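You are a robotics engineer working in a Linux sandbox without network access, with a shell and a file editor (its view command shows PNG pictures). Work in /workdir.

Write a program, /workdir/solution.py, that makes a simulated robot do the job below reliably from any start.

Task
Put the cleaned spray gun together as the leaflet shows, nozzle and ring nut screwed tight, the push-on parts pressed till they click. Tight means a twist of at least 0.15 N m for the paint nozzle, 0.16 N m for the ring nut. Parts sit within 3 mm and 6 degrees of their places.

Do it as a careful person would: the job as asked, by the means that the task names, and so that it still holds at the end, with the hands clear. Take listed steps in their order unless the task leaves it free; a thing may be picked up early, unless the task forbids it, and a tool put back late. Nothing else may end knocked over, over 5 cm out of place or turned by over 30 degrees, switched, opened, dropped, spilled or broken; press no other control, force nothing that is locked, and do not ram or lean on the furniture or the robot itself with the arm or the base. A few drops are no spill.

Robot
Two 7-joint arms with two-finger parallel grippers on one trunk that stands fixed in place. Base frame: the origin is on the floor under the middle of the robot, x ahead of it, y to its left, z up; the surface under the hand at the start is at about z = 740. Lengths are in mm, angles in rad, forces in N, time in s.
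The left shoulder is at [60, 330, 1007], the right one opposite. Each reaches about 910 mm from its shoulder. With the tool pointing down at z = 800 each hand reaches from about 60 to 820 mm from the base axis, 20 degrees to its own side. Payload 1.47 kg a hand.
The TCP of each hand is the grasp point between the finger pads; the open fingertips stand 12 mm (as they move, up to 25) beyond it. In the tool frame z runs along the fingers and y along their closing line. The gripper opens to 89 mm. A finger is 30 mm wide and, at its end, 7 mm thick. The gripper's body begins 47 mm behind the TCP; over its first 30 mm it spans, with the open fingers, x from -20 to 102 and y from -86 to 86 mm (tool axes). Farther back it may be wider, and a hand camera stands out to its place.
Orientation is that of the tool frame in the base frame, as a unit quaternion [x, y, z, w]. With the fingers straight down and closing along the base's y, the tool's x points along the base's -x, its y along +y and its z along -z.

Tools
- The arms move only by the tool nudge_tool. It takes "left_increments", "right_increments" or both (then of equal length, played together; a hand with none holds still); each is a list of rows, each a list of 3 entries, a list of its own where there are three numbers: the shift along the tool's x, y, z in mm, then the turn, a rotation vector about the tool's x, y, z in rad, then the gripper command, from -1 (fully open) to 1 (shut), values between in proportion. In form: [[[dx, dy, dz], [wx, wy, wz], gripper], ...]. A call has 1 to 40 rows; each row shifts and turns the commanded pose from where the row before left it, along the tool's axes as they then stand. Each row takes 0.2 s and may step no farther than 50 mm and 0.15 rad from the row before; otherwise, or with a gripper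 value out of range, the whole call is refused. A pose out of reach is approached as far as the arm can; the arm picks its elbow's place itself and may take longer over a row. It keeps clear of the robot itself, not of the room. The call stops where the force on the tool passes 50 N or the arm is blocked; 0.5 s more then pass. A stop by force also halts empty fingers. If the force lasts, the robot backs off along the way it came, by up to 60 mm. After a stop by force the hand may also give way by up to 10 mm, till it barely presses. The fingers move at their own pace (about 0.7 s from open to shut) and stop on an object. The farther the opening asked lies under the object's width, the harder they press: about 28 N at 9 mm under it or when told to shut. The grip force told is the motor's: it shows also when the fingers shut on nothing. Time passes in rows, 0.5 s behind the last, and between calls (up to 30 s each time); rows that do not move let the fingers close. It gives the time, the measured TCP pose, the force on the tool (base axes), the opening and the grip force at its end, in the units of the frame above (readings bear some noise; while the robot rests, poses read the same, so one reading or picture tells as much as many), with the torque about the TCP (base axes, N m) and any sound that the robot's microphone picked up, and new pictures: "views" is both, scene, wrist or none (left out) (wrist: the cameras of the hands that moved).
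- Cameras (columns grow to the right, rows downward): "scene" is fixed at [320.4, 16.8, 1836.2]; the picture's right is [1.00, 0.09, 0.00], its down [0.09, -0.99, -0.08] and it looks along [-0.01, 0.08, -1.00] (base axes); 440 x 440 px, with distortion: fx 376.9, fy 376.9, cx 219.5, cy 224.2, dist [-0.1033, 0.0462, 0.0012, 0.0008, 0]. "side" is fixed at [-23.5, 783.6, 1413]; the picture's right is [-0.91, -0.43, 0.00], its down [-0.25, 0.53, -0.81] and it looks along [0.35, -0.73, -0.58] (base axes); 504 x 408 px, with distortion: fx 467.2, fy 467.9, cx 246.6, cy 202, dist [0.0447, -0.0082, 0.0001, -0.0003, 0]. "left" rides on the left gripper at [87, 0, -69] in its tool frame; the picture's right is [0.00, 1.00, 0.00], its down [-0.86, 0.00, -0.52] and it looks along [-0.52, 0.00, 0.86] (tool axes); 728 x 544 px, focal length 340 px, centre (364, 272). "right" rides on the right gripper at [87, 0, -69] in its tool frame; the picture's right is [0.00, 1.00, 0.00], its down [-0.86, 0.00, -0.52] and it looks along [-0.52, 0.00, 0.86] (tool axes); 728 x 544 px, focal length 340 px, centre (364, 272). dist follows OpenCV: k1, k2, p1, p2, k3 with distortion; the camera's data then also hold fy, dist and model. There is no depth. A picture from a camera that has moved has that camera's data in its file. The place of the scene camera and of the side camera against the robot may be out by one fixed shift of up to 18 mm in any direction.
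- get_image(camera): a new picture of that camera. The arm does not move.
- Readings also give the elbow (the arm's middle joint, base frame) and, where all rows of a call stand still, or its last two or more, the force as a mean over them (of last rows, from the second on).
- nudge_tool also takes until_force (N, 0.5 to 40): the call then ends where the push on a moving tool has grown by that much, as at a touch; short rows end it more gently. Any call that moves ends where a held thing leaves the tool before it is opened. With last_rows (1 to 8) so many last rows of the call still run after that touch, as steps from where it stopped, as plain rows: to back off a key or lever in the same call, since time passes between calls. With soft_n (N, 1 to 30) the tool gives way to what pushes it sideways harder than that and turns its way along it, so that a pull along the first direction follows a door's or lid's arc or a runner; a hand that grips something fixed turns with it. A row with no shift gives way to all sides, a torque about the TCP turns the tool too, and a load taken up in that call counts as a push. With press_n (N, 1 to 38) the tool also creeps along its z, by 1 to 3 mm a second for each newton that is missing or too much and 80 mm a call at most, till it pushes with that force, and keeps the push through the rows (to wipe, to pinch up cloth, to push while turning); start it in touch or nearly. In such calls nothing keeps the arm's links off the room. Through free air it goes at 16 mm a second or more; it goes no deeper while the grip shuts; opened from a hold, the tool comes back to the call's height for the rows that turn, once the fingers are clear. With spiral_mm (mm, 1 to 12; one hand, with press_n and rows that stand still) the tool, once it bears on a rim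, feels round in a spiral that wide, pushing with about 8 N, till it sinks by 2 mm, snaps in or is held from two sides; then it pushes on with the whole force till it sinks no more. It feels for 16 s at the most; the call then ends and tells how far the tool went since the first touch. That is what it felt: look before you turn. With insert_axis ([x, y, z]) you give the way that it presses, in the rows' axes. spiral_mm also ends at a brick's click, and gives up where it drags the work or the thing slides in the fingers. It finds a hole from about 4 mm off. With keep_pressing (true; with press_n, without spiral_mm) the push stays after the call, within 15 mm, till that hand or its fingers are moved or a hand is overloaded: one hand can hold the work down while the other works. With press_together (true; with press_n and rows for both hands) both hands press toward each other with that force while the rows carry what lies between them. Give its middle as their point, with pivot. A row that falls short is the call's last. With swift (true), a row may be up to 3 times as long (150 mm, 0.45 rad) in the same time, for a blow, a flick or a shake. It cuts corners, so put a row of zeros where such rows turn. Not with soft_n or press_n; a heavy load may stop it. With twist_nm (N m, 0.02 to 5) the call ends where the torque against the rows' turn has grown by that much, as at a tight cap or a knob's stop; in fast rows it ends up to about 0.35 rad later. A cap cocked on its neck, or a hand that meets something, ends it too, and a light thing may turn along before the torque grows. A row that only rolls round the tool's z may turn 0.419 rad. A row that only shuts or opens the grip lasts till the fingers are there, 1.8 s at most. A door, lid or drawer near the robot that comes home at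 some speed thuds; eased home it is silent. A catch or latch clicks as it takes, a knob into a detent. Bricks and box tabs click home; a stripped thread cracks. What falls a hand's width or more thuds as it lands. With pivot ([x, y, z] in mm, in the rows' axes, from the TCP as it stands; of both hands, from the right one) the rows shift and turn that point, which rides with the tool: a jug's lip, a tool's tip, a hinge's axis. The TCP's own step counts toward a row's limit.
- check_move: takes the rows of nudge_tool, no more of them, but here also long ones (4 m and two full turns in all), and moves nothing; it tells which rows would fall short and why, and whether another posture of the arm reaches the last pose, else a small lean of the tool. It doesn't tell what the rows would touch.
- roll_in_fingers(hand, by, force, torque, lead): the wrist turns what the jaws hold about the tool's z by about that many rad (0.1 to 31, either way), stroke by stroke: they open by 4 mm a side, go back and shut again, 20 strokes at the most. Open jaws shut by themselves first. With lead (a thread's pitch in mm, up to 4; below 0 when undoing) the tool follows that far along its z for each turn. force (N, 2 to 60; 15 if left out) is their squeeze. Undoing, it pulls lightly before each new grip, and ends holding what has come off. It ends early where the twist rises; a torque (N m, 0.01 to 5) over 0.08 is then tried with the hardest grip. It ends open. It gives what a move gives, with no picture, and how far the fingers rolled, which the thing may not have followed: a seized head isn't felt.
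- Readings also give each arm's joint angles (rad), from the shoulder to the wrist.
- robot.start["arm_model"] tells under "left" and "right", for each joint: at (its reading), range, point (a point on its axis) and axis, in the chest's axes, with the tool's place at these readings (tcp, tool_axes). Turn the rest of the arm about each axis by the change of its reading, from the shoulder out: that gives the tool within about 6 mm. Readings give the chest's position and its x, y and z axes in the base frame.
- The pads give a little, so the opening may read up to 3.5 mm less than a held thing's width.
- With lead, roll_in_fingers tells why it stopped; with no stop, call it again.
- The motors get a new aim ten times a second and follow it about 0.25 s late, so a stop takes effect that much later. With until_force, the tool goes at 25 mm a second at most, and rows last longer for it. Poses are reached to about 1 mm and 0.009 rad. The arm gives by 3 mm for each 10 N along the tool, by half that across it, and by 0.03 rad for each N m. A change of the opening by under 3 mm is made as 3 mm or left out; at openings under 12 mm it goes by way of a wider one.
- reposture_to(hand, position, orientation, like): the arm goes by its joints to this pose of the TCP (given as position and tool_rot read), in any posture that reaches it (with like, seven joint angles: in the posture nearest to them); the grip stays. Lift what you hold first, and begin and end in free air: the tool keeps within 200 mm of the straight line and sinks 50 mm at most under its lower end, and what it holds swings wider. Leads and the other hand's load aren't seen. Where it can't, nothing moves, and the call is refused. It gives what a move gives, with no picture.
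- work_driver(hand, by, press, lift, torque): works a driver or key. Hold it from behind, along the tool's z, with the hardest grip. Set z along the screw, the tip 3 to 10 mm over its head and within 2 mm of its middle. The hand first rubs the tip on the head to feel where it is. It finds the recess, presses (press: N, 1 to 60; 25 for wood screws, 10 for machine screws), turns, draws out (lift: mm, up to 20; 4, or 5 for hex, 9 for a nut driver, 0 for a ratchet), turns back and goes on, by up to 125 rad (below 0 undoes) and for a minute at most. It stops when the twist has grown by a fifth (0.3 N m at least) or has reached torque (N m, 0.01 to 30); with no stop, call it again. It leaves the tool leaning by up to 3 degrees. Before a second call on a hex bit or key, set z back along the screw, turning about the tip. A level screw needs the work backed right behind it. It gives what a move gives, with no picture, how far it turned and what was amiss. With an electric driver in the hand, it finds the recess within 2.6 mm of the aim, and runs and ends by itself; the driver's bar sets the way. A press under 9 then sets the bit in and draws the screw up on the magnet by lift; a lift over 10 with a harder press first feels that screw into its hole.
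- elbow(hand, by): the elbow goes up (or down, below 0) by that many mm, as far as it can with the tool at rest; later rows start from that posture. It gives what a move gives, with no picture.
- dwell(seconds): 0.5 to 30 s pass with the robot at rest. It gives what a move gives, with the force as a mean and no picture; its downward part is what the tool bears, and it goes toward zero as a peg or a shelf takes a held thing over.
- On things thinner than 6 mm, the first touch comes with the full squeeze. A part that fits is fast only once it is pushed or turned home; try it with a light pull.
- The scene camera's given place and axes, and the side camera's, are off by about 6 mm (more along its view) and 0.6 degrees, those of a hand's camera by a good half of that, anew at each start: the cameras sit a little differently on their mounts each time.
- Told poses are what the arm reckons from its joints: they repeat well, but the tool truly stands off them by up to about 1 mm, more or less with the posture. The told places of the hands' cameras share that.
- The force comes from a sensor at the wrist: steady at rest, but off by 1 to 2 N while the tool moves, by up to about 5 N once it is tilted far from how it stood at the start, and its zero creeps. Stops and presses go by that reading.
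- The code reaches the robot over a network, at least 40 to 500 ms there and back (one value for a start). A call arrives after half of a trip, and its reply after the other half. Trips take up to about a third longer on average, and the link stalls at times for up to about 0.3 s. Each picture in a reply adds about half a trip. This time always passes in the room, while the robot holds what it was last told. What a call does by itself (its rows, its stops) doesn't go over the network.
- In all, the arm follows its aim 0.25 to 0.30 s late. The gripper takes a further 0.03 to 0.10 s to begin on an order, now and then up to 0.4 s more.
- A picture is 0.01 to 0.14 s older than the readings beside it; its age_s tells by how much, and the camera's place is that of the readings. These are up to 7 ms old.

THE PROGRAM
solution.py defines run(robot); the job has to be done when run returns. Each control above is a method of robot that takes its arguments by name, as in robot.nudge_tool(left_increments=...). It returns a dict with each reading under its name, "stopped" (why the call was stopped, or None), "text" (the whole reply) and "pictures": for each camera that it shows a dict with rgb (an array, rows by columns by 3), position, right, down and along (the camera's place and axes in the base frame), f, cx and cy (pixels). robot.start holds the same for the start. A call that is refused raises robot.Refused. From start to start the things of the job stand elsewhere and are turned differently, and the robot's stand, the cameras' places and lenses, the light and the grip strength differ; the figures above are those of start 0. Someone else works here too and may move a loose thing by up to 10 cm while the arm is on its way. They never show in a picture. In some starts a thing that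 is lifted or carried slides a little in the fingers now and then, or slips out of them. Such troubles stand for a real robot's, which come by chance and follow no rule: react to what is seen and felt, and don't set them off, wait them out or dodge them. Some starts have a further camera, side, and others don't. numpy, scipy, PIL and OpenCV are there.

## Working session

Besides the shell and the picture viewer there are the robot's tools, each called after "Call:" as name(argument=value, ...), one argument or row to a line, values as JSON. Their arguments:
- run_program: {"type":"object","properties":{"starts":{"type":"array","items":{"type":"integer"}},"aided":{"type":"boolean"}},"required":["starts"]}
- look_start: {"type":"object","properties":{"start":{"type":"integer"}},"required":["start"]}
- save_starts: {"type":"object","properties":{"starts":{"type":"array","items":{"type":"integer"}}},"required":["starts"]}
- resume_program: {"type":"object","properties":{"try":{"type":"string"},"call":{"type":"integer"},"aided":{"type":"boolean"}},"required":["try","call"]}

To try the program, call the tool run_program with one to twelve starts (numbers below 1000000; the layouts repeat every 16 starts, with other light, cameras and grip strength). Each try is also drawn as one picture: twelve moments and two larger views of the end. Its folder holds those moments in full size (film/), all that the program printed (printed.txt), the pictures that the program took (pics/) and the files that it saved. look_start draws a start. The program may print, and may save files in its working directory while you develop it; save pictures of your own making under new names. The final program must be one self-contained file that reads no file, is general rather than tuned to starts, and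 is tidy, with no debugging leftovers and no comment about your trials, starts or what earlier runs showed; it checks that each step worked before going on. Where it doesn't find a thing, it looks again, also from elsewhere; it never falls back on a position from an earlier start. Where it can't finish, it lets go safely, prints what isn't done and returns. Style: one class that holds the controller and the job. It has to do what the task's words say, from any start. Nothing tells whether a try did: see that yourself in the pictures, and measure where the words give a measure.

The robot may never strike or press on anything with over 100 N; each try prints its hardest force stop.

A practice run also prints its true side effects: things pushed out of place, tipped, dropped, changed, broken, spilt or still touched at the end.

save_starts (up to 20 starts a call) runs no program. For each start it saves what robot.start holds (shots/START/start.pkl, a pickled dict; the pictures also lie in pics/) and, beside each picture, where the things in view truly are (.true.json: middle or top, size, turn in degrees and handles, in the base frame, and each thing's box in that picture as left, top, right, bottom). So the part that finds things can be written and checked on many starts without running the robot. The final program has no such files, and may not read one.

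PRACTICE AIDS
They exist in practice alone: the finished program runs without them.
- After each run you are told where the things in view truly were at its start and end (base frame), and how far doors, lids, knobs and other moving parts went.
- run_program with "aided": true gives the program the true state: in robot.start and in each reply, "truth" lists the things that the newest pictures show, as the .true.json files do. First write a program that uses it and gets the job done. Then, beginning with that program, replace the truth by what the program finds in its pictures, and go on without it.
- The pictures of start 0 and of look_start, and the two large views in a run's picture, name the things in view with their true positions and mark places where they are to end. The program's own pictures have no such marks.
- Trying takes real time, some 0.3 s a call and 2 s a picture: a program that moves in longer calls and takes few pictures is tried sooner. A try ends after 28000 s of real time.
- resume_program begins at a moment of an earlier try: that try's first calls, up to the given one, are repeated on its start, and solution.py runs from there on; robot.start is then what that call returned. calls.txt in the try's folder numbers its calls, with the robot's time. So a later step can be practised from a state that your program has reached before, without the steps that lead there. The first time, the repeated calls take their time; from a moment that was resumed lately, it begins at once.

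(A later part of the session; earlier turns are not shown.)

```bash
cd /workdir; cat runs/011_start3/log.txt | tr -s ' ' | grep -v '^look' | grep -v '^move.*True.*\] *$' | cut -c1-260
```

```text
right [ 1.2 -2.18 2.09] [-3.98 -2.23 1.18] [475.68 -39.95 740.75] [0. 0. 0.86] 18.89304256439209
left [-0.55 1.42 3.47] [ 1.53 -4.14 -3.3 ] [473.33 -39.98 740.86] [ 0. 0. -1.74] 33.00811457633972
CHECKPOINT start 41 78.8
===== fan knob 34.09547185897827
plan right [543.35 -13. 770.3 ] lean 14.999999999999998 az -4.636340580887837e-17 [-1.06 0. 32.17] [-0.26 -0. -0.97]
refit [-0.9 -0.24 0.92] [ 0.04 -0.01 1. ] 0.7
refit [0.67 0.07 0.75] [ 0.05 -0. 1. ] 0.63
move right True [544.49 -13.31 771.51] [ 0.44 -0.27 0.01] [0.1 0.6 0.4] {'until_force': 3} 
grip right 20.7 23.5 18.5 [0.2 0.7 0.5]
grip right 0 23.5 27.6 [-0.2 0.6 0.5]
move right True [562.61 -13.56 828.71] [0.82 0.38 1.31] [0.1 0.8 0. ] {'step': 20} 
held [-1.53 -0.27 32.3 ] [-14.75 0.04 -55.37] -> [-1.22 0.03 32.33] [-15.29 0.01 -55.22] 0.57
seating [412.99 -32.83 841.58] lean 15.476251747796319 az 132.8302956213354
held [-1.22 0.03 32.33] [-15.29 0.01 -55.22] -> [-0.53 -0.09 31.86] [-15.53 0.02 -55.16] 0.5
line [-1.12 0.05 6.79] gun [0.02 0.29 0.23]
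held [-0.53 -0.09 31.86] [-15.53 0.02 -55.16] -> [-0.72 -0.06 32.12] [-15.85 0.04 -55.06] 0.42
line [ 1. -0.87 -0.38] gun [-0.23 -0.04 0.39]
held [-0.72 -0.06 32.12] [-15.85 0.04 -55.06] -> [-0.62 -0.06 31.99] [-15.75 0.07 -55.09] 0.46
line [0.05 0.08 0.07] gun [-0.29 0.27 0.42]
CHECKPOINT knob 62 107.6
 >> nudge_tool stopped in row 4 (right hand): the force on the tool changed by as much as was asked; the commanded pose now lies on the row's line, as far along as the tool got
move right False [413.09 -33.02 838.87] [-0.05 0.06 10.99] [-0.4 -0.9 -0.4] {'step': 3, 'until_force': 3} stopped in row 4 (right hand): the force on the tool changed by as much as was asked; the commanded pose now lies on the row's line, as far along as the t
 at [-0.06 0.02 8.05] 23.5
 >> nudge_tool stopped in row 6 (right hand): the force on the tool changed by as much as was asked; the commanded pose now lies on the row's line, as far along as the tool got
move right False [413.04 -32.93 837.81] [ 0.01 0.07 12.05] [-0.8 -0.8 -0.5] {'step': 1, 'until_force': 10} stopped in row 6 (right hand): the force on the tool changed by as much as was asked; the commanded pose now lies on the row's line, as far along as the 
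 at [-0.06 0.12 8.05] 23.5
 >> nudge_tool stopped in row 14 (right hand): the force on the tool changed by as much as was asked; the commanded pose now lies on the row's line, as far along as the tool got
move right False [413.04 -32.82 834.81] [-0.19 0.76 8.45] [-0.9 -1.1 1. ] {'step': 1, 'until_force': 12} stopped in row 14 (right hand): the force on the tool changed by as much as was asked; the commanded pose now lies on the row's line, as far along as the t
 at [-0.23 0.68 1.51] 23.5
grip right 33.7 33.5 0.1 [-0.4 -0.6 -0.2]
move right True [405.33 -23.76 881.66] [-0.58 -0.7 -0.8 ] [-0.5 -1. -0.2] {'step': 15} 
TRUTH fan knob [-56.68 -0.05 79.25] foot/top [71. 88.] tilt 0 yaw -164.0
===== air filter 53.514281272888184
plan left [561. 201. 799.92] lean 7.016709298534876e-15 az -15.00000000000003 [ 0. 0. 53.92] [-0. -0. -1.]
refit [-1.24 -0.47 -0.25] [0.03 0.01 1. ] 0.52
refit [-0.33 -0.02 -0.43] [0.03 0.01 1. ] 0.39
move left True [561.05 200.79 799.22] [-0.17 -0.18 -0.94] [-0.3 -0.2 -0.1] {'until_force': 3} 
grip left 20.6 23.5 19.0 [-0.4 0.1 1.6]
grip left 0 23.5 27.6 [-0.1 -0.2 2.9]
move left True [562.85 201.11 859.19] [-0.37 0.2 -1.61] [-0.2 -0.4 -0.5] {'step': 20} 
held [ 0.18 0.06 52.98] [ -0.09 -0.29 -57.3 ] -> [ 0.68 -0.26 53.41] [ -1.03 0.16 -57.29] 0.42
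seating [475.71 19.77 850.67] lean 1.0399375352072289 az -50.93946271757197
held [ 0.68 -0.26 53.41] [ -1.03 0.16 -57.29] -> [ 0.89 -0.29 53.31] [ -1.01 0.33 -57.29] 0.42
line [0.14 0.02 7.51] gun [-0.11 -0.27 0.01]
held [ 0.89 -0.29 53.31] [ -1.01 0.33 -57.29] -> [ 0.92 -0.3 53.28] [ -1.01 0.45 -57.29] 0.46
line [-0.47 -0.32 0.15] gun [-0.27 -0.24 0.08]
CHECKPOINT filter 87 140.7
move left True [475.34 19.96 850.52] [-0.52 0.64 -0.2 ] [-0.8 0. 1.1] {'step': 3, 'until_force': 3} 
 at [-0.56 0.77 8.25] 23.5
grip left 33.6 33.2 0.1 [-0.1 -0.5 -0.1]
move left True [476. 19.63 890.51] [-0.88 1.06 0.31] [-0.2 -0.1 -0.3] {'step': 15} 
TRUTH air filter [-1.68 59.95 70.25] foot/top [50. 92.] tilt 0 yaw 60.0
===== filter cover 67.98588466644287
plan left [331. 357. 766.57] lean 7.016709298534876e-15 az 1.944912675401307e-15 [ 0. 0. 27.07] [-0. -0. -1.]
refit [ 0.02 -0.51 0.93] [-0. 0.01 1. ] 0.47
refit [0.01 0.21 0.11] [-0. 0.01 1. ] 0.47
move left True [331. 356.84 767.62] [ 0.49 -0.22 -0.41] [-0.2 -0.5 0. ] {'until_force': 3} 
grip left 34.9 38.0 19.0 [-0.2 -0.5 -0.2]
grip left 0 38.0 27.8 [ 0. -0.7 -0.2]
move left True [330.94 357.15 827.62] [ 0.05 -0.43 0.09] [-0.6 -0.4 -0.5] {'step': 20} 
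held [-0.46 -0.18 26.66] [ -0.06 -0.07 -57.3 ] -> [-0.55 -0.1 26.29] [ 0.33 0.26 -57.3 ] 0.51
seating [475.87 19.73 842.04] lean 0.42188478331309026 az -57.3410594008866
held [-0.55 -0.1 26.29] [ 0.33 0.26 -57.3 ] -> [-0.5 -0.16 26.31] [ 0.26 0.42 -57.3 ] 0.44
line [1.42 0.14 5.7 ] gun [-0.34 0.02 -0.04]
held [-0.5 -0.16 26.31] [ 0.26 0.42 -57.3 ] -> [-0.49 -0.16 26.34] [ 0.21 0.47 -57.3 ] 0.43
line [-0.2 0.17 -0.17] gun [-0.43 -0.23 -0.15]
CHECKPOINT cover 108 165.9
 >> nudge_tool stopped in row 8 (left hand): the force on the tool changed by as much as was asked; the commanded pose now lies on the row's line, as far along as the tool got
move left False [475.39 19.55 838.79] [-0.02 -0.38 5.66] [-0.3 0.1 0. ] {'step': 3, 'until_force': 3} stopped in row 8 (left hand): the force on the tool changed by as much as was asked; the commanded pose now lies on the row's line, as far along as the tool g
 at [-0.12 -0.24 2.53] 38.0
 >> nudge_tool stopped in row 7 (left hand): the force on the tool changed by as much as was asked; the commanded pose now lies on the row's line, as far along as the tool got
move left False [475.37 19.16 837.92] [ 0.3 -0.1 6.53] [-0.3 -0.1 0.2] {'step': 1, 'until_force': 10} stopped in row 7 (left hand): the force on the tool changed by as much as was asked; the commanded pose now lies on the row's line, as far along as the tool g
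 at [ 0.18 -0.34 2.53] 38.0
 >> nudge_tool stopped in row 8 (left hand): the force on the tool changed by as much as was asked; the commanded pose now lies on the row's line, as far along as the tool got
move left False [475.67 19.06 834.92] [-0.11 0. 9.53] [-0.5 0. 0.7] {'step': 1, 'until_force': 12} stopped in row 8 (left hand): the force on the tool changed by as much as was asked; the commanded pose now lies on the row's line, as far along as the tool got 
 at [ 0.08 -0.34 2.53] 38.0
grip left 47.9 48.0 0.0 [ 0.1 -0.3 -0.3]
move left True [475.89 19.16 884.45] [-0.93 0.4 -0.7 ] [-0.2 -0.5 -0.6] {'step': 15} 
TRUTH filter cover [-0.68 59.95 87.25] foot/top [77. 98.] tilt 0 yaw -45.0
===== valve spring 83.41277050971985
plan left [473. 211. 793.94] lean 7.016709298534876e-15 az -14.999999999999998 [ 0. 0. 47.94] [ 0. -0. -1.]
refit [-2.11 0.16 -0.33] [ 0.05 -0.02 1. ] 0.41
refit [-1.9 0.22 0.04] [ 0.1 -0.02 0.99] 0.43
move left True [473.8 210.38 793.4 ] [-0.91 0.8 -0.94] [-0.4 -0.3 0. ] {'until_force': 3} 
grip left 9.6 12.8 15.7 [-0.2 -0.5 0.1]
grip left 0 12.8 27.7 [-0.1 -0.3 -0.3]
move left True [479.82 209.13 853.08] [-0.04 0.85 -0.62] [ 0. -0.4 -0.2] {'step': 20} 
held [ 1.15 0.53 46.89] [ -0.21 0.02 -57.3 ] -> [ 1.59 -0.06 47.44] [ -3.51 -0.04 -57.19] 0.39
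seating [476.7 -40.79 901.7 ] lean 3.5128881345790943 az -35.72057495593924
held [ 1.59 -0.06 47.44] [ -3.51 -0.04 -57.19] -> [ 3.18 -0.01 46.88] [ -2.24 -0.01 -57.26] 0.44
line [ 0.12 -2.08 6.81] gun [ 0.2 -0.12 -0.07]
held [ 3.18 -0.01 46.88] [ -2.24 -0.01 -57.26] -> [ 3.52 0.01 46.34] [ -1.83 0.05 -57.27] 0.46
line [0.47 0.38 0.79] gun [ 0.22 -0.13 -0.13]
CHECKPOINT spring 131 192.9
move left True [474.21 -38.79 900.65] [ 0.62 -0.51 0.7 ] [ 1. -0.9 -0.2] {'step': 3, 'until_force': 3} 
 at [ 0.34 -0.47 8.3 ] 12.8
grip left 22.6 22.8 0.0 [-0.3 -0.5 -0.2]
move left True [475.25 -39.5 940.63] [ 0.08 0.2 -0.28] [ 0. -0.5 0. ] {'step': 15} 
TRUTH valve spring [ -0.68 -0.05 122.25] foot/top [105. 141.] tilt 0 yaw 65.0
===== valve stem 96.79549479484558
plan left [476. 99. 795.45] lean 7.0167092985348775e-15 az -59.99999999999999 [-0. 0. 48.95] [-0. -0. -1.]
refit [ 0.66 -0.31 -0.47] [ 0. -0. 1.] 0.6
refit [-0.06 -0.14 0.59] [ 0. -0. 1.] 0.49
move left True [476.7 98.42 795.57] [-0.28 -0.06 -0.44] [-0.2 -0.5 -0.3] {'until_force': 3} 
grip left 10 12.5 16.6 [-0.4 -0.6 0.1]
grip left 0 12.5 27.7 [ 0. -0.2 -0.2]
move left True [476.83 98.26 855.57] [-0.31 0.4 -0.44] [-0.2 -0.6 -0.4] {'step': 20} 
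held [ 0.01 -0.3 48.51] [ 0.09 0.03 -57.3 ] -> [-0.25 0.26 48.84] [ 0.12 -0.64 -57.3 ] 0.34
seating [475.56 -40.24 907.58] lean 0.6498751862090507 az -50.415246809941245
held [-0.25 0.26 48.84] [ 0.12 -0.64 -57.3 ] -> [-0.93 0.25 49.72] [ -0.12 -0.65 -57.3 ] 0.46
line [0.12 0.15 5.44] gun [ 0.15 -0.02 -0.1 ]
held [-0.93 0.25 49.72] [ -0.12 -0.65 -57.3 ] -> [-1.1 0.27 50.25] [ -0.71 -0.68 -57.29] 0.41
line [-0.09 0.37 -0.43] gun [ 0.15 -0.17 0.18]
CHECKPOINT stem 152 215.3
move left True [476.77 -41.7 906.57] [-0.51 0.77 0.38] [-0.4 -0.8 0.9] {'step': 3, 'until_force': 3} 
 at [-0.56 0.79 -2.21] 12.5
grip left 23 23.2 0.1 [-0.3 -0.6 -0.3]
move left True [476.75 -42.4 946.57] [ 0.12 0.57 -0.42] [-0.1 -0.3 -0.7] {'step': 15} 
TRUTH valve stem [ -0.68 -0.05 141.25] foot/top [117. 168.] tilt 0 yaw 149.0
===== nozzle seal 109.8140561580658
plan left [325. 240. 776.57] lean 7.016709298534876e-15 az -14.999999999999986 [ 0. 0. 21.57] [-0. -0. -1.]
refit [ 0.01 -0.18 -0.2 ] [ 0.01 -0.01 1. ] 0.65
refit [ 0.48 -0.15 1.09] [-0.01 0.01 1. ] 0.54
move left True [325.29 239.87 777.46] [-0.26 0.05 -0.7 ] [-0.4 -0.5 -0.2] {'until_force': 3} 
grip left 28.6 30.5 5.0 [-0.4 -0.7 0. ]
grip left 0 30.5 26.3 [-0.4 -0.4 -0.1]
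 >> nudge_tool stopped in row 4 (left hand): the held thing left the tool; the commanded pose is now the measured one
move left False [324.77 240.41 837.46] [ -0.13 -0.09 -16.1 ] [-0.6 -0.4 -0.5] {'step': 20} stopped in row 4 (left hand): the held thing left the tool; the commanded pose is now the measured one [0.105, -0.405, 0.255, 2.901, 0.176, 0.634, -0.068]
held [ 0.36 0.09 20.87] [ -0.26 -0.3 -57.3 ] -> [ 0.78 0.14 21.62] [ -0.5 -0.29 -57.3 ] 0.21
seating [475.29 -39.51 891.87] lean 0.5805176271742228 az -45.070777276584934
held [ 0.78 0.14 21.62] [ -0.5 -0.29 -57.3 ] -> [ 0.64 0.03 21.74] [ -0.5 -0.32 -57.3 ] 0.27
line [-0.47 0.1 6.15] gun [ 0.12 -0.29 -0.13]
held [ 0.64 0.03 21.74] [ -0.5 -0.32 -57.3 ] -> [ 0.71 -0.02 21.83] [ -1.09 -0.33 -57.29] 0.21
line [-0.32 -0.01 0.27] gun [ 0.15 -0.32 0.06]
CHECKPOINT seal 173 240.0
 >> nudge_tool stopped in row 4 (left hand): the force on the tool changed by as much as was asked; the commanded pose now lies on the row's line, as far along as the tool got
move left False [475.52 -40.15 892.18] [ 1.18 -0.24 40.14] [-0.5 -0.5 0.1] {'step': 3, 'until_force': 3} stopped in row 4 (left hand): the force on the tool changed by as much as was asked; the commanded pose now lies on the row's line, as far along as the too
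 at [ 1.02 -0.23 44.67] 0.0
grip left 41.6 42.0 0.0 [-0.3 -0.1 -0.3]
move left True [477.36 -41.1 972.3 ] [-0.66 0.51 -0.49] [-0.3 -0.7 -0.3] {'step': 15} 
TRUTH nozzle seal [-148.68 272.95 15.25] foot/top [ 5. 28.] tilt 30 yaw -90.0
CHECKPOINT end 178 245.5
122.24528121948242
```

```bash
cd /workdir && ls . src tmp runs && wc -l src/* && cat src/a_geometry.py src/b_models.py
```

```text
.:
__pycache__
base.py
build.py
dev0.py
devbase.py
lib.py
pics
runs
shots
solution.py
src
start0
tmp

runs:
002_start0
003_start0
004_start0
005_start3
006_start3
007_start0
008_start3
009_start3
010_start3
011_start3

src:
a_geometry.py
b_models.py
c_vision.py
d_grasps.py
e_controller.py
f_planning.py
g_handling.py

tmp:
a.png
b.png
bundle.py
common.py
crop.py
d1.py
d2.py
d3.py
d4.py
dtruth.py
grid.py
gunfit.py
gunfit2.py
gunfit3.py
gunp.pkl
gunp3.pkl
handview.py
layouts.pkl
mont.py
offline.py
ortho.py
parts.py
scene0.png
scene1.png
scene2.png
scene3.png
sideview.py
t1.py
t10.py
t11.py
t2.py
t3.py
t4.py
t5.py
t6.py
t7.py
t8.py
t9.py
v0.py
  277 src/a_geometry.py
   87 src/b_models.py
  173 src/c_vision.py
   75 src/d_grasps.py
  161 src/e_controller.py
   87 src/f_planning.py
  100 src/g_handling.py
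  960 total
import heapq
from functools import lru_cache
from typing import NamedTuple

import cv2
import numpy as np
from scipy.optimize import least_squares
from scipy.spatial.transform import Rotation

inv = np.linalg.inv
norm = np.linalg.norm
radians = np.radians
UP = np.array([0.0, 0.0, 1.0])
OPEN = 88.8
HOVER = 60.0
HANDS = ("left", "right")


# ---------------------------------------------------------------- poses

def frame(position=(0, 0, 0), turn=(0, 0, 0)):
    """A 4 x 4 pose from a position and a rotation vector."""
    pose = np.eye(4)
    pose[:3, :3] = Rotation.from_rotvec(np.array(turn, float)).as_matrix()
    pose[:3, 3] = position
    return pose


def apply(pose, points):
    return np.asarray(points, float) @ pose[:3, :3].T + pose[:3, 3]


def turn_of(pose):
    return Rotation.from_matrix(pose[:3, :3]).as_rotvec()


def shifted(pose, by):
    return frame(by) @ pose


def backed(tool, by):
    return tool @ frame((0, 0, -by))


def raised(pose, height):
    return shifted(pose, max(height - pose[2, 3], 0) * UP)


def wrap(angle, period=2 * np.pi):
    return (angle + period / 2) % period - period / 2


def angle_between(a, b):
    return np.arctan2(norm(np.cross(a, b)), np.dot(a, b))


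def swing(a, b):
    """The shortest rotation vector that takes direction a to direction b."""
    axis = np.cross(a, b)
    if norm(axis) < 1e-9:
        return np.array([angle_between(a, b), 0.0, 0.0])
    return axis / norm(axis) * angle_between(a, b)


def onto(pose, goal):
    """The smallest motion that puts a pose's origin and z axis on those of the goal."""
    return frame(goal[:3, 3], swing(pose[:3, 2], goal[:3, 2])) @ frame(-pose[:3, 3])


def pointing_down(position, azimuth, lean=0.0):
    """A tool pose with the camera on the side of the azimuth; a positive lean raises the camera."""
    return frame(position, (0, 0, azimuth)) @ frame(turn=(np.pi, 0, 0)) @ frame(turn=(0, lean, 0))


def lean_and_azimuth(tool):
    lean = swing(-UP, tool[:3, 2])
    side = (frame(turn=-lean) @ tool)[:3, 0]
    return lean, np.arctan2(side[1], side[0])


# ---------------------------------------------------------------- solids
# A shape is a list of solids, each (kind, pose, figures).

def turned(*profile, at=np.eye(4)):
    """A solid of revolution; its (radius, height) corners run out along the foot and up the outside."""
    return "turned", at, np.array(profile, float)


def block(low, high, at=np.eye(4)):
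    return "block", at, np.sort(np.array([low, high], float), 0)


def rod(radius, low, high, at=np.eye(4)):
    return turned((0, low), (radius, low), (radius, high), (0, high), at=at)


def placed(shape, pose):
    return [(kind, pose @ at, figures) for kind, at, figures in shape]


def turned_edges(profile, eye, step):
    """Corner circles and side contours: points, tangents, outward offsets and whether they bound the view."""
    runs = np.roll(profile, -1, 0) - profile
    normals = np.stack([runs[:, 1], -runs[:, 0]], 1) / norm(runs, axis=1)[:, None]
    for (r, z), run, normal, before in zip(profile, runs, normals, np.roll(normals, 1, 0)):
        if r > 0:
            a = np.linspace(0, 2 * np.pi, int(2 * np.pi * r / step) + 4, endpoint=False)
            radial = np.stack([np.cos(a), np.sin(a), 0 * a], 1)
            points = r * radial + z * UP
            faces = [n[0] * radial + n[1] * UP for n in (normal, before)]
            facing = [((eye - points) * face).sum(1) for face in faces]
            yield points, np.cross(UP, radial), faces[0] + faces[1], facing[0] * facing[1] < 0
        count = int(norm(run) / step)
        if run[1] > 0 and count:
            grazing = (r - normal[1] * (eye[2] - z) / normal[0]) / max(norm(eye[:2]), 1e-6)
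            for side in (-1, 1) if abs(grazing) < 1 else ():
                a = np.arctan2(eye[1], eye[0]) + side * np.arccos(grazing)
                plane = np.array([[np.cos(a), np.sin(a), 0], UP])
                along = (np.arange(count)[:, None] + 0.5) / count
                yield (((r, z) + along * run) @ plane, np.tile(run @ plane / norm(run), (count, 1)),
                       np.tile(normal @ plane, (count, 1)), np.ones(count, bool))


def block_edges(corners, eye, step):
    axes = np.eye(3)
    for i, j, k in ((0, 1, 2), (1, 2, 0), (2, 0, 1)):
        count = int(np.ptp(corners[:, i]) / step)
        for a, b in ((0, 0), (0, 1), (1, 0), (1, 1)):
            points = np.outer(np.linspace(*corners[:, i], count + 2)[1:-1], axes[i])
            points += corners[a, j] * axes[j] + corners[b, k] * axes[k]
            faces = (2 * a - 1) * axes[j], (2 * b - 1) * axes[k]
            yield (points, np.tile(axes[i], (count, 1)), np.tile(faces[0] + faces[1], (count, 1)),
                   ((eye - points) @ faces[0]) * ((eye - points) @ faces[1]) < 0)


def hidden(shape, points, eye):
    """Which of the points the shape hides from the eye."""
    hit = np.zeros(len(points), bool)
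    for kind, at, figures in shape:
        start = (points - at[:3, 3]) @ at[:3, :3]
        ray = (eye - points) @ at[:3, :3]
        with np.errstate(all="ignore"):
            if kind == "block":
                t = (figures[:, None] - start) / ray
                enter, leave = t.min(0).max(1), t.max(0).min(1)
                hit |= (leave > np.maximum(enter, 0)) & (enter < 1)
                continue
            a, b, c = [(p[:, :2] * q[:, :2]).sum(1) for p, q in ((ray, ray), (ray, start), (start, start))]
            for (r0, z0), (r1, z1) in zip(figures, np.roll(figures, -1, 0)):
                if z0 == z1:
                    t = (z0 - start[:, 2]) / ray[:, 2]
                    radius = np.sqrt(a * t * t + 2 * b * t + c)
                    hit |= (t > 0) & (t < 1) & ((radius - r0) * (radius - r1) < 0)
                elif r0 or r1:
                    slope = (r1 - r0) / (z1 - z0)
                    u, v = r0 + slope * (start[:, 2] - z0), slope * ray[:, 2]
                    root = np.sqrt((b - u * v) ** 2 - (a - v * v) * (c - u * u))
                    for t in (u * v - b + np.array([-root, root])) / (a - v * v):
                        z = start[:, 2] + t * ray[:, 2]
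                        hit |= (t > 0) & (t < 1) & ((z - z0) * (z - z1) < 0)
    return hit


def edges(shape, eye, step):
    """The shape's edges as seen from the eye: points, tangents and whether they are contours."""
    found = []
    for kind, at, figures in shape:
        local_eye = (eye - at[:3, 3]) @ at[:3, :3]
        for points, tangents, outward, contour in (turned_edges if kind == "turned" else block_edges)(
                figures, local_eye, step):
            found.append((apply(at, points), tangents @ at[:3, :3].T, outward @ at[:3, :3].T, contour))
    points, tangents, outward, contour = map(np.concatenate, zip(*found))
    seen = ~hidden(shape, points + 0.1 * outward, eye)
    return points[seen], tangents[seen], contour[seen]


def bounds(kind, figures):
    if kind == "block":
        return figures
    radius = figures[:, 0].max()
    return np.array([[-radius, -radius, figures[:, 1].min()], [radius, radius, figures[:, 1].max()]])


def packed(shape):
    """A shape as arrays for quick distances: axes, middles, half sizes, roundness and half extents."""
    limits = np.array([bounds(kind, figures) for kind, _, figures in shape])
    poses = np.array([at for _, at, _ in shape])
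    axes, halves = poses[:, :3, :3], (limits[:, 1] - limits[:, 0]) / 2
    return (axes, np.einsum("nij,nj->ni", axes, limits.mean(1)) + poses[:, :3, 3], halves,
            [kind == "turned" for kind, _, _ in shape], np.einsum("nij,nj->ni", abs(axes), halves))


def distances(solids, points, limit):
    """How near each point comes to packed solids, up to a limit; turned ones count as full cylinders."""
    axes, middles, halves, rounded, extents = solids
    points = np.ascontiguousarray(points.T)
    low, high = points.min(1) - limit, points.max(1) + limit
    nearest = np.full(points.shape[1], float(limit))
    for i in np.flatnonzero(((middles + extents > low) & (middles - extents < high)).all(1)):
        gaps = abs(axes[i].T @ (points - middles[i][:, None]))
        if rounded[i]:
            gaps[1] = np.sqrt(gaps[0] ** 2 + gaps[1] ** 2)
        gaps = (gaps - halves[i][:, None])[int(rounded[i]):]
        nearest = np.minimum(nearest, np.sqrt((np.maximum(gaps, 0) ** 2).sum(0)) + np.minimum(gaps.max(0), 0))
    return nearest


def hull(shape):
    """The shape with each turned solid as a stack of full cylinders."""
    solids = []
    for kind, at, figures in shape:
        if kind == "block":
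            solids.append((kind, at, figures))
        else:
            solids += [rod(max(r0, r1), z0, z1, at) for (r0, z0), (r1, z1) in zip(figures, figures[1:]) if z1 > z0]
    return solids


def surface(shape, step):
    """Points all over the shape's outside."""
    found = []
    for kind, at, figures in shape:
        low, high = bounds(kind, figures)
        axes = [np.linspace(a, b, int(np.ceil((b - a) / step)) + 1) for a, b in zip(low, high)]
        points = np.stack(np.meshgrid(*axes), -1).reshape(-1, 3)
        points = points[((points == low) | (points == high)).any(1)]
        if kind == "turned":
            points[:, :2] *= (high[0] / np.maximum(norm(points[:, :2], axis=1), high[0]))[:, None]
        found.append(apply(at, points))
    return np.vstack(found)


# ---------------------------------------------------------------- the hand

def fingertip(width):
    """How far the fingertips stand beyond the TCP; they swing on links of 55 mm."""
    return np.sqrt(55.0 ** 2 - (width / 2 - 8.9) ** 2) - 30.0


def fingers(width, margin=0.0):
    """Pads, their backs and the links, in the tool frame."""
    tip, pad = fingertip(width), width / 2
    blocks = [((-15, pad, tip - 46), (15, pad + 8, tip)), ((-12, pad, tip - 46), (12, pad + 15, tip - 8)),
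              ((-16, pad - 6, -50), (16, pad + 24, tip - 40)), ((-8, pad, -80), (8, 0.75 * pad + 56, tip - 58))]
    return [block(np.subtract(low, margin), np.add(high, margin), frame(turn=(0, 0, side)))
            for low, high in blocks for side in (0, np.pi)]


MOUNT = frame((86.75, 0, -69.45), (0, -0.5435, 0)) @ frame(turn=(0, 0, np.pi / 2))
HAND = [block((-23, -54, -75), (38, 54, -47)), block((-38, -52, -175), (40, 52, -75)),
        block((-58, -18, -124), (-30, 18, -79)), block((40, -6, -128), (90, 6, -92)),
        block((-14, -14, -28), (14, 14, 0), frame((87, 0, -69), (0, -0.543, 0))),
        rod(58, -250, -165), rod(125, -300, -195)]


@lru_cache(None)
def hand_points(width):
    """Points on the fingers, their links, the gripper's body and the wrist, each with a margin for its coarseness."""
    return ((surface(fingers(width)[:4], 6), 0), (surface(fingers(width)[4:], 8), 1),
            (surface(HAND[:5], 11), 2), (surface(HAND[5:], 30), 5))


def clearance(solids, tools, width, limit=8.0):
    """How near the hand comes to packed solids at any of the poses, up to a limit."""
    for tool in tools:
        for points, margin in hand_points(round(width)):
            limit = min(limit, distances(solids, apply(tool, points), limit + margin).min() - margin)
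            if limit < 0:
                return limit
    return limit


def fingertip_edges(width):
    """Points along the edges of the finger ends, dense enough for the smallest posts."""
    tip = fingertip(width)
    rim = [(x, tip) for x in np.linspace(-15, 15, 16)] + [(x, tip - z) for x in (-15, 15) for z in range(2, 16, 2)]
    return np.array([(x, side * (width / 2 + y), z) for x, z in rim for y in (0, 4, 8) for side in (-1, 1)])


# ---------------------------------------------------------------- the gun, its bench and its parts
# Gun frame: on the table under the barrel, z up the barrel, y from the grip to the filter housing.

TABLE_HEIGHT = 740.0
CUP_AXIS = frame((0, 0, 100), (np.pi / 2, 0, 0))
GUN = [
    turned((0, 24), (20.6, 24), (20.6, 125), (11, 125), (11, 134.4), (10.4, 135), (7.6, 135), (7.6, 106), (0, 106)),
    turned((0, 47), (17, 47), (17, 75), (14.6, 75), (14.6, 84.2), (13.1, 84.2), (13.1, 48), (0, 48),
           at=frame((0, 60, 0))),
    turned((0, 52.5), (11.9, 52.5), (11.9, 69.8), (4, 69.8), (4, 78.8), (3.1, 79.7), (0, 79.7), at=frame((-56, 0, 0))),
    turned((0, 18), (11, 18), (11, 61.8), (29, 61.8), (32, 65), (32, 71.9), (19.9, 71.9), (19.9, 84), (6.5, 84),
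           (5.3, 82.8), (5.3, 70), (0, 70), at=CUP_AXIS),
] + [rod(3.4, 15, 15.5, frame((x, y, 0))) for x in (-33, 33) for y in (-138, 88)]
GUN_REST = [block((-45, -150, 0), (45, 100, 15)), block((-50, -8, 50), (-19, 8, 68)), block((-10, 19, 36), (10, 46, 56)),
            block((-14, -135, 22), (14, -19, 62)), block((-9, -95, 62), (9, -19, 72))]
MATS = [block((-185, 110, 0), (120, 320, 6)), block((-180, -335, 0), (95, -205, 6))]
HOLDERS = [block((-165, 190, 0), (-135, 220, 33)), rod(4, 0, 24, frame((-150, 140, 0))),
           rod(13.5, 0, 15, frame((-150, 280, 0))), block((13, -286.3, 0), (83, -268.3, 26))] + [
    block((x + side * inner, y - half, 0), (x + side * inner + side * 4, y + half, top))
    for x, places, inner, half, top in ((-60, (-235, -305), 5.8, 4, 23), (-144, (-263, -280), 11.4, 2, 24.5))
    for y in places for side in (-1, 1)]
NEIGHBOURS = [block((-180, 455, 0), (85, 545, 8)), block((-3, 462, 0), (73, 538, 75)),
              block((-96, 469, 0), (-34, 531, 37)), block((-164, 481, 0), (-126, 519, 31)),
              block((-190, 595, 0), (90, 900, 20)), block((-190, 685, 0), (90, 900, 200)),
              block((0, 490, 0), (100, 950, 330), frame((140, 0, 0), (0, radians(36), 0))),
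              block((200, 490, 0), (350, 950, 100))]
TABLE = [block((-232, -400, -50), (450, 950, 0))]


class Part(NamedTuple):
    """A part stands on z = 0 of its own frame, with the end that goes on first at the bottom."""
    shape: list
    seat: np.ndarray    # its pose in the gun frame
    lead: float         # the way from where it is clear of the gun to the seat
    width: float        # the diameter that is gripped,
    zone: tuple         # and the heights between which it has it
    ledge: tuple        # the height that the fingers must stay over, and how far to each side of the axis
    short: float = 0.0  # how far from the seat the fingers have to let go


PARTS = {
    "fan knob": Part(
        [turned((4.3, 0), (11.9, 0), (11.9, 14.3), (9.6, 16.8), (0, 16.8), (0, 11), (4.3, 11))],
        frame((-56, 0, 70)), lead=10, width=23.7, zone=(1, 14), ledge=(2, 4)),
    "air filter": Part(
        [turned((0, 0.3), (11.8, 0.3), (11.8, 3), (11.8, 38.4), (11.8, 41.2), (0, 41.2))],
        frame((0, 60, 48)), lead=37, width=23.6, zone=(1, 41), ledge=(29, 10), short=8.5),
    "filter cover": Part(
        [turned((15.3, 0), (18.95, 0), (18.95, 18.65), (17, 20.7), (0, 20.7), (0, 18), (15.3, 18))],
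        frame((0, 60, 75)), lead=15, width=37.9, zone=(1, 18), ledge=(3, 4)),
    "valve spring": Part(
        [turned((4.7, 0), (6.05, 0), (6.05, 35.6), (4.7, 35.6))],
        frame((0, 0, 106)), lead=29, width=12.6, zone=(0, 36), ledge=(23, 10), short=7.5),
    "valve stem": Part(
        [turned((0, 0), (2.5, 0), (3.45, 1), (3.45, 24.2), (6.5, 24.2), (6.5, 32.7), (2.4, 32.7), (2.4, 49), (0, 51))],
        frame((0, 0, 118)), lead=24, width=13, zone=(24, 33), ledge=(24, 2)),
    "nozzle seal": Part(
        [turned((11.55, 0.9), (12.25, 0.2), (15.25, 0.2), (15.95, 0.9), (15.95, 3.05), (15.25, 3.75), (12.25, 3.75),
                (11.55, 3.05))],
        frame((0, 0, 125)), lead=44, width=31.6, zone=(0.5, 3.5), ledge=(-3, 14), short=4.5),
    "paint nozzle": Part(
        [turned((11.7, 0), (14.9, 0), (14.9, 13.6), (10.5, 24.3), (5, 30.3), (5, 40.3), (2.9, 42.2), (0, 42.2), (0, 9),
                (11.7, 9))],
        frame((0, 0, 129)), lead=40, width=29.6, zone=(0.5, 13.5), ledge=(-6, 14), short=3.5),
    "air baffle": Part(
        [turned((16.9, 0), (20.35, 0), (20.35, 11.8), (16.9, 11.8))],
        frame((0, 0, 125)), lead=46, width=40.9, zone=(0.5, 11.5), ledge=(1.5, 5)),
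    "air cap": Part(
        [turned((16, 0), (20.5, 0), (20.5, 3.9), (17.75, 3.9), (17.75, 29.9), (6, 29.9), (6, 26), (16, 26)),
         block((9.4, -3.75, 29.9), (16.2, 3.75, 41.4)), block((-16.2, -3.75, 29.9), (-9.4, 3.75, 41.4))],
        frame((0, 0, 137), (0, 0, np.pi / 2)), lead=34, width=35.5, zone=(5, 29), ledge=(10, 11)),
    "ring nut": Part(
        [turned((22, 0), (26.65, 0), (26.65, 28.5), (18.35, 28.5), (18.35, 25), (22, 25))],
        frame((0, 0, 116)), lead=63, width=53.4, zone=(1, 25), ledge=(6, 4)),
    "cup gasket": Part(
        [turned((20.8, 0.4), (28.95, 0.4), (28.95, 4.6), (20.8, 4.6))],
        CUP_AXIS @ frame((0, 0, 72)), lead=12, width=57.9, zone=(0.5, 4.5), ledge=(-1.5, 14), short=2.5),
    "suction tube": Part(
        [turned((3, 0.4), (5.05, 0.4), (5.05, 13.1), (5.05, 16.8), (5.05, 99.6), (3, 99.6))],
        CUP_AXIS @ frame((0, 0, 71)), lead=13, width=10.1, zone=(28, 58), ledge=(25, 30)),
    "tube strainer": Part(
        [turned((6.5, 0), (9.5, 0), (10.5, 1), (10.5, 12.5), (10.5, 24.1), (6.5, 28.1), (0, 28.1), (0, 12), (5.5, 12),
                (5.5, 1))],
        CUP_AXIS @ frame((0, 0, 159)), lead=12, width=21, zone=(1, 24), ledge=(-20, 4)),
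}
```

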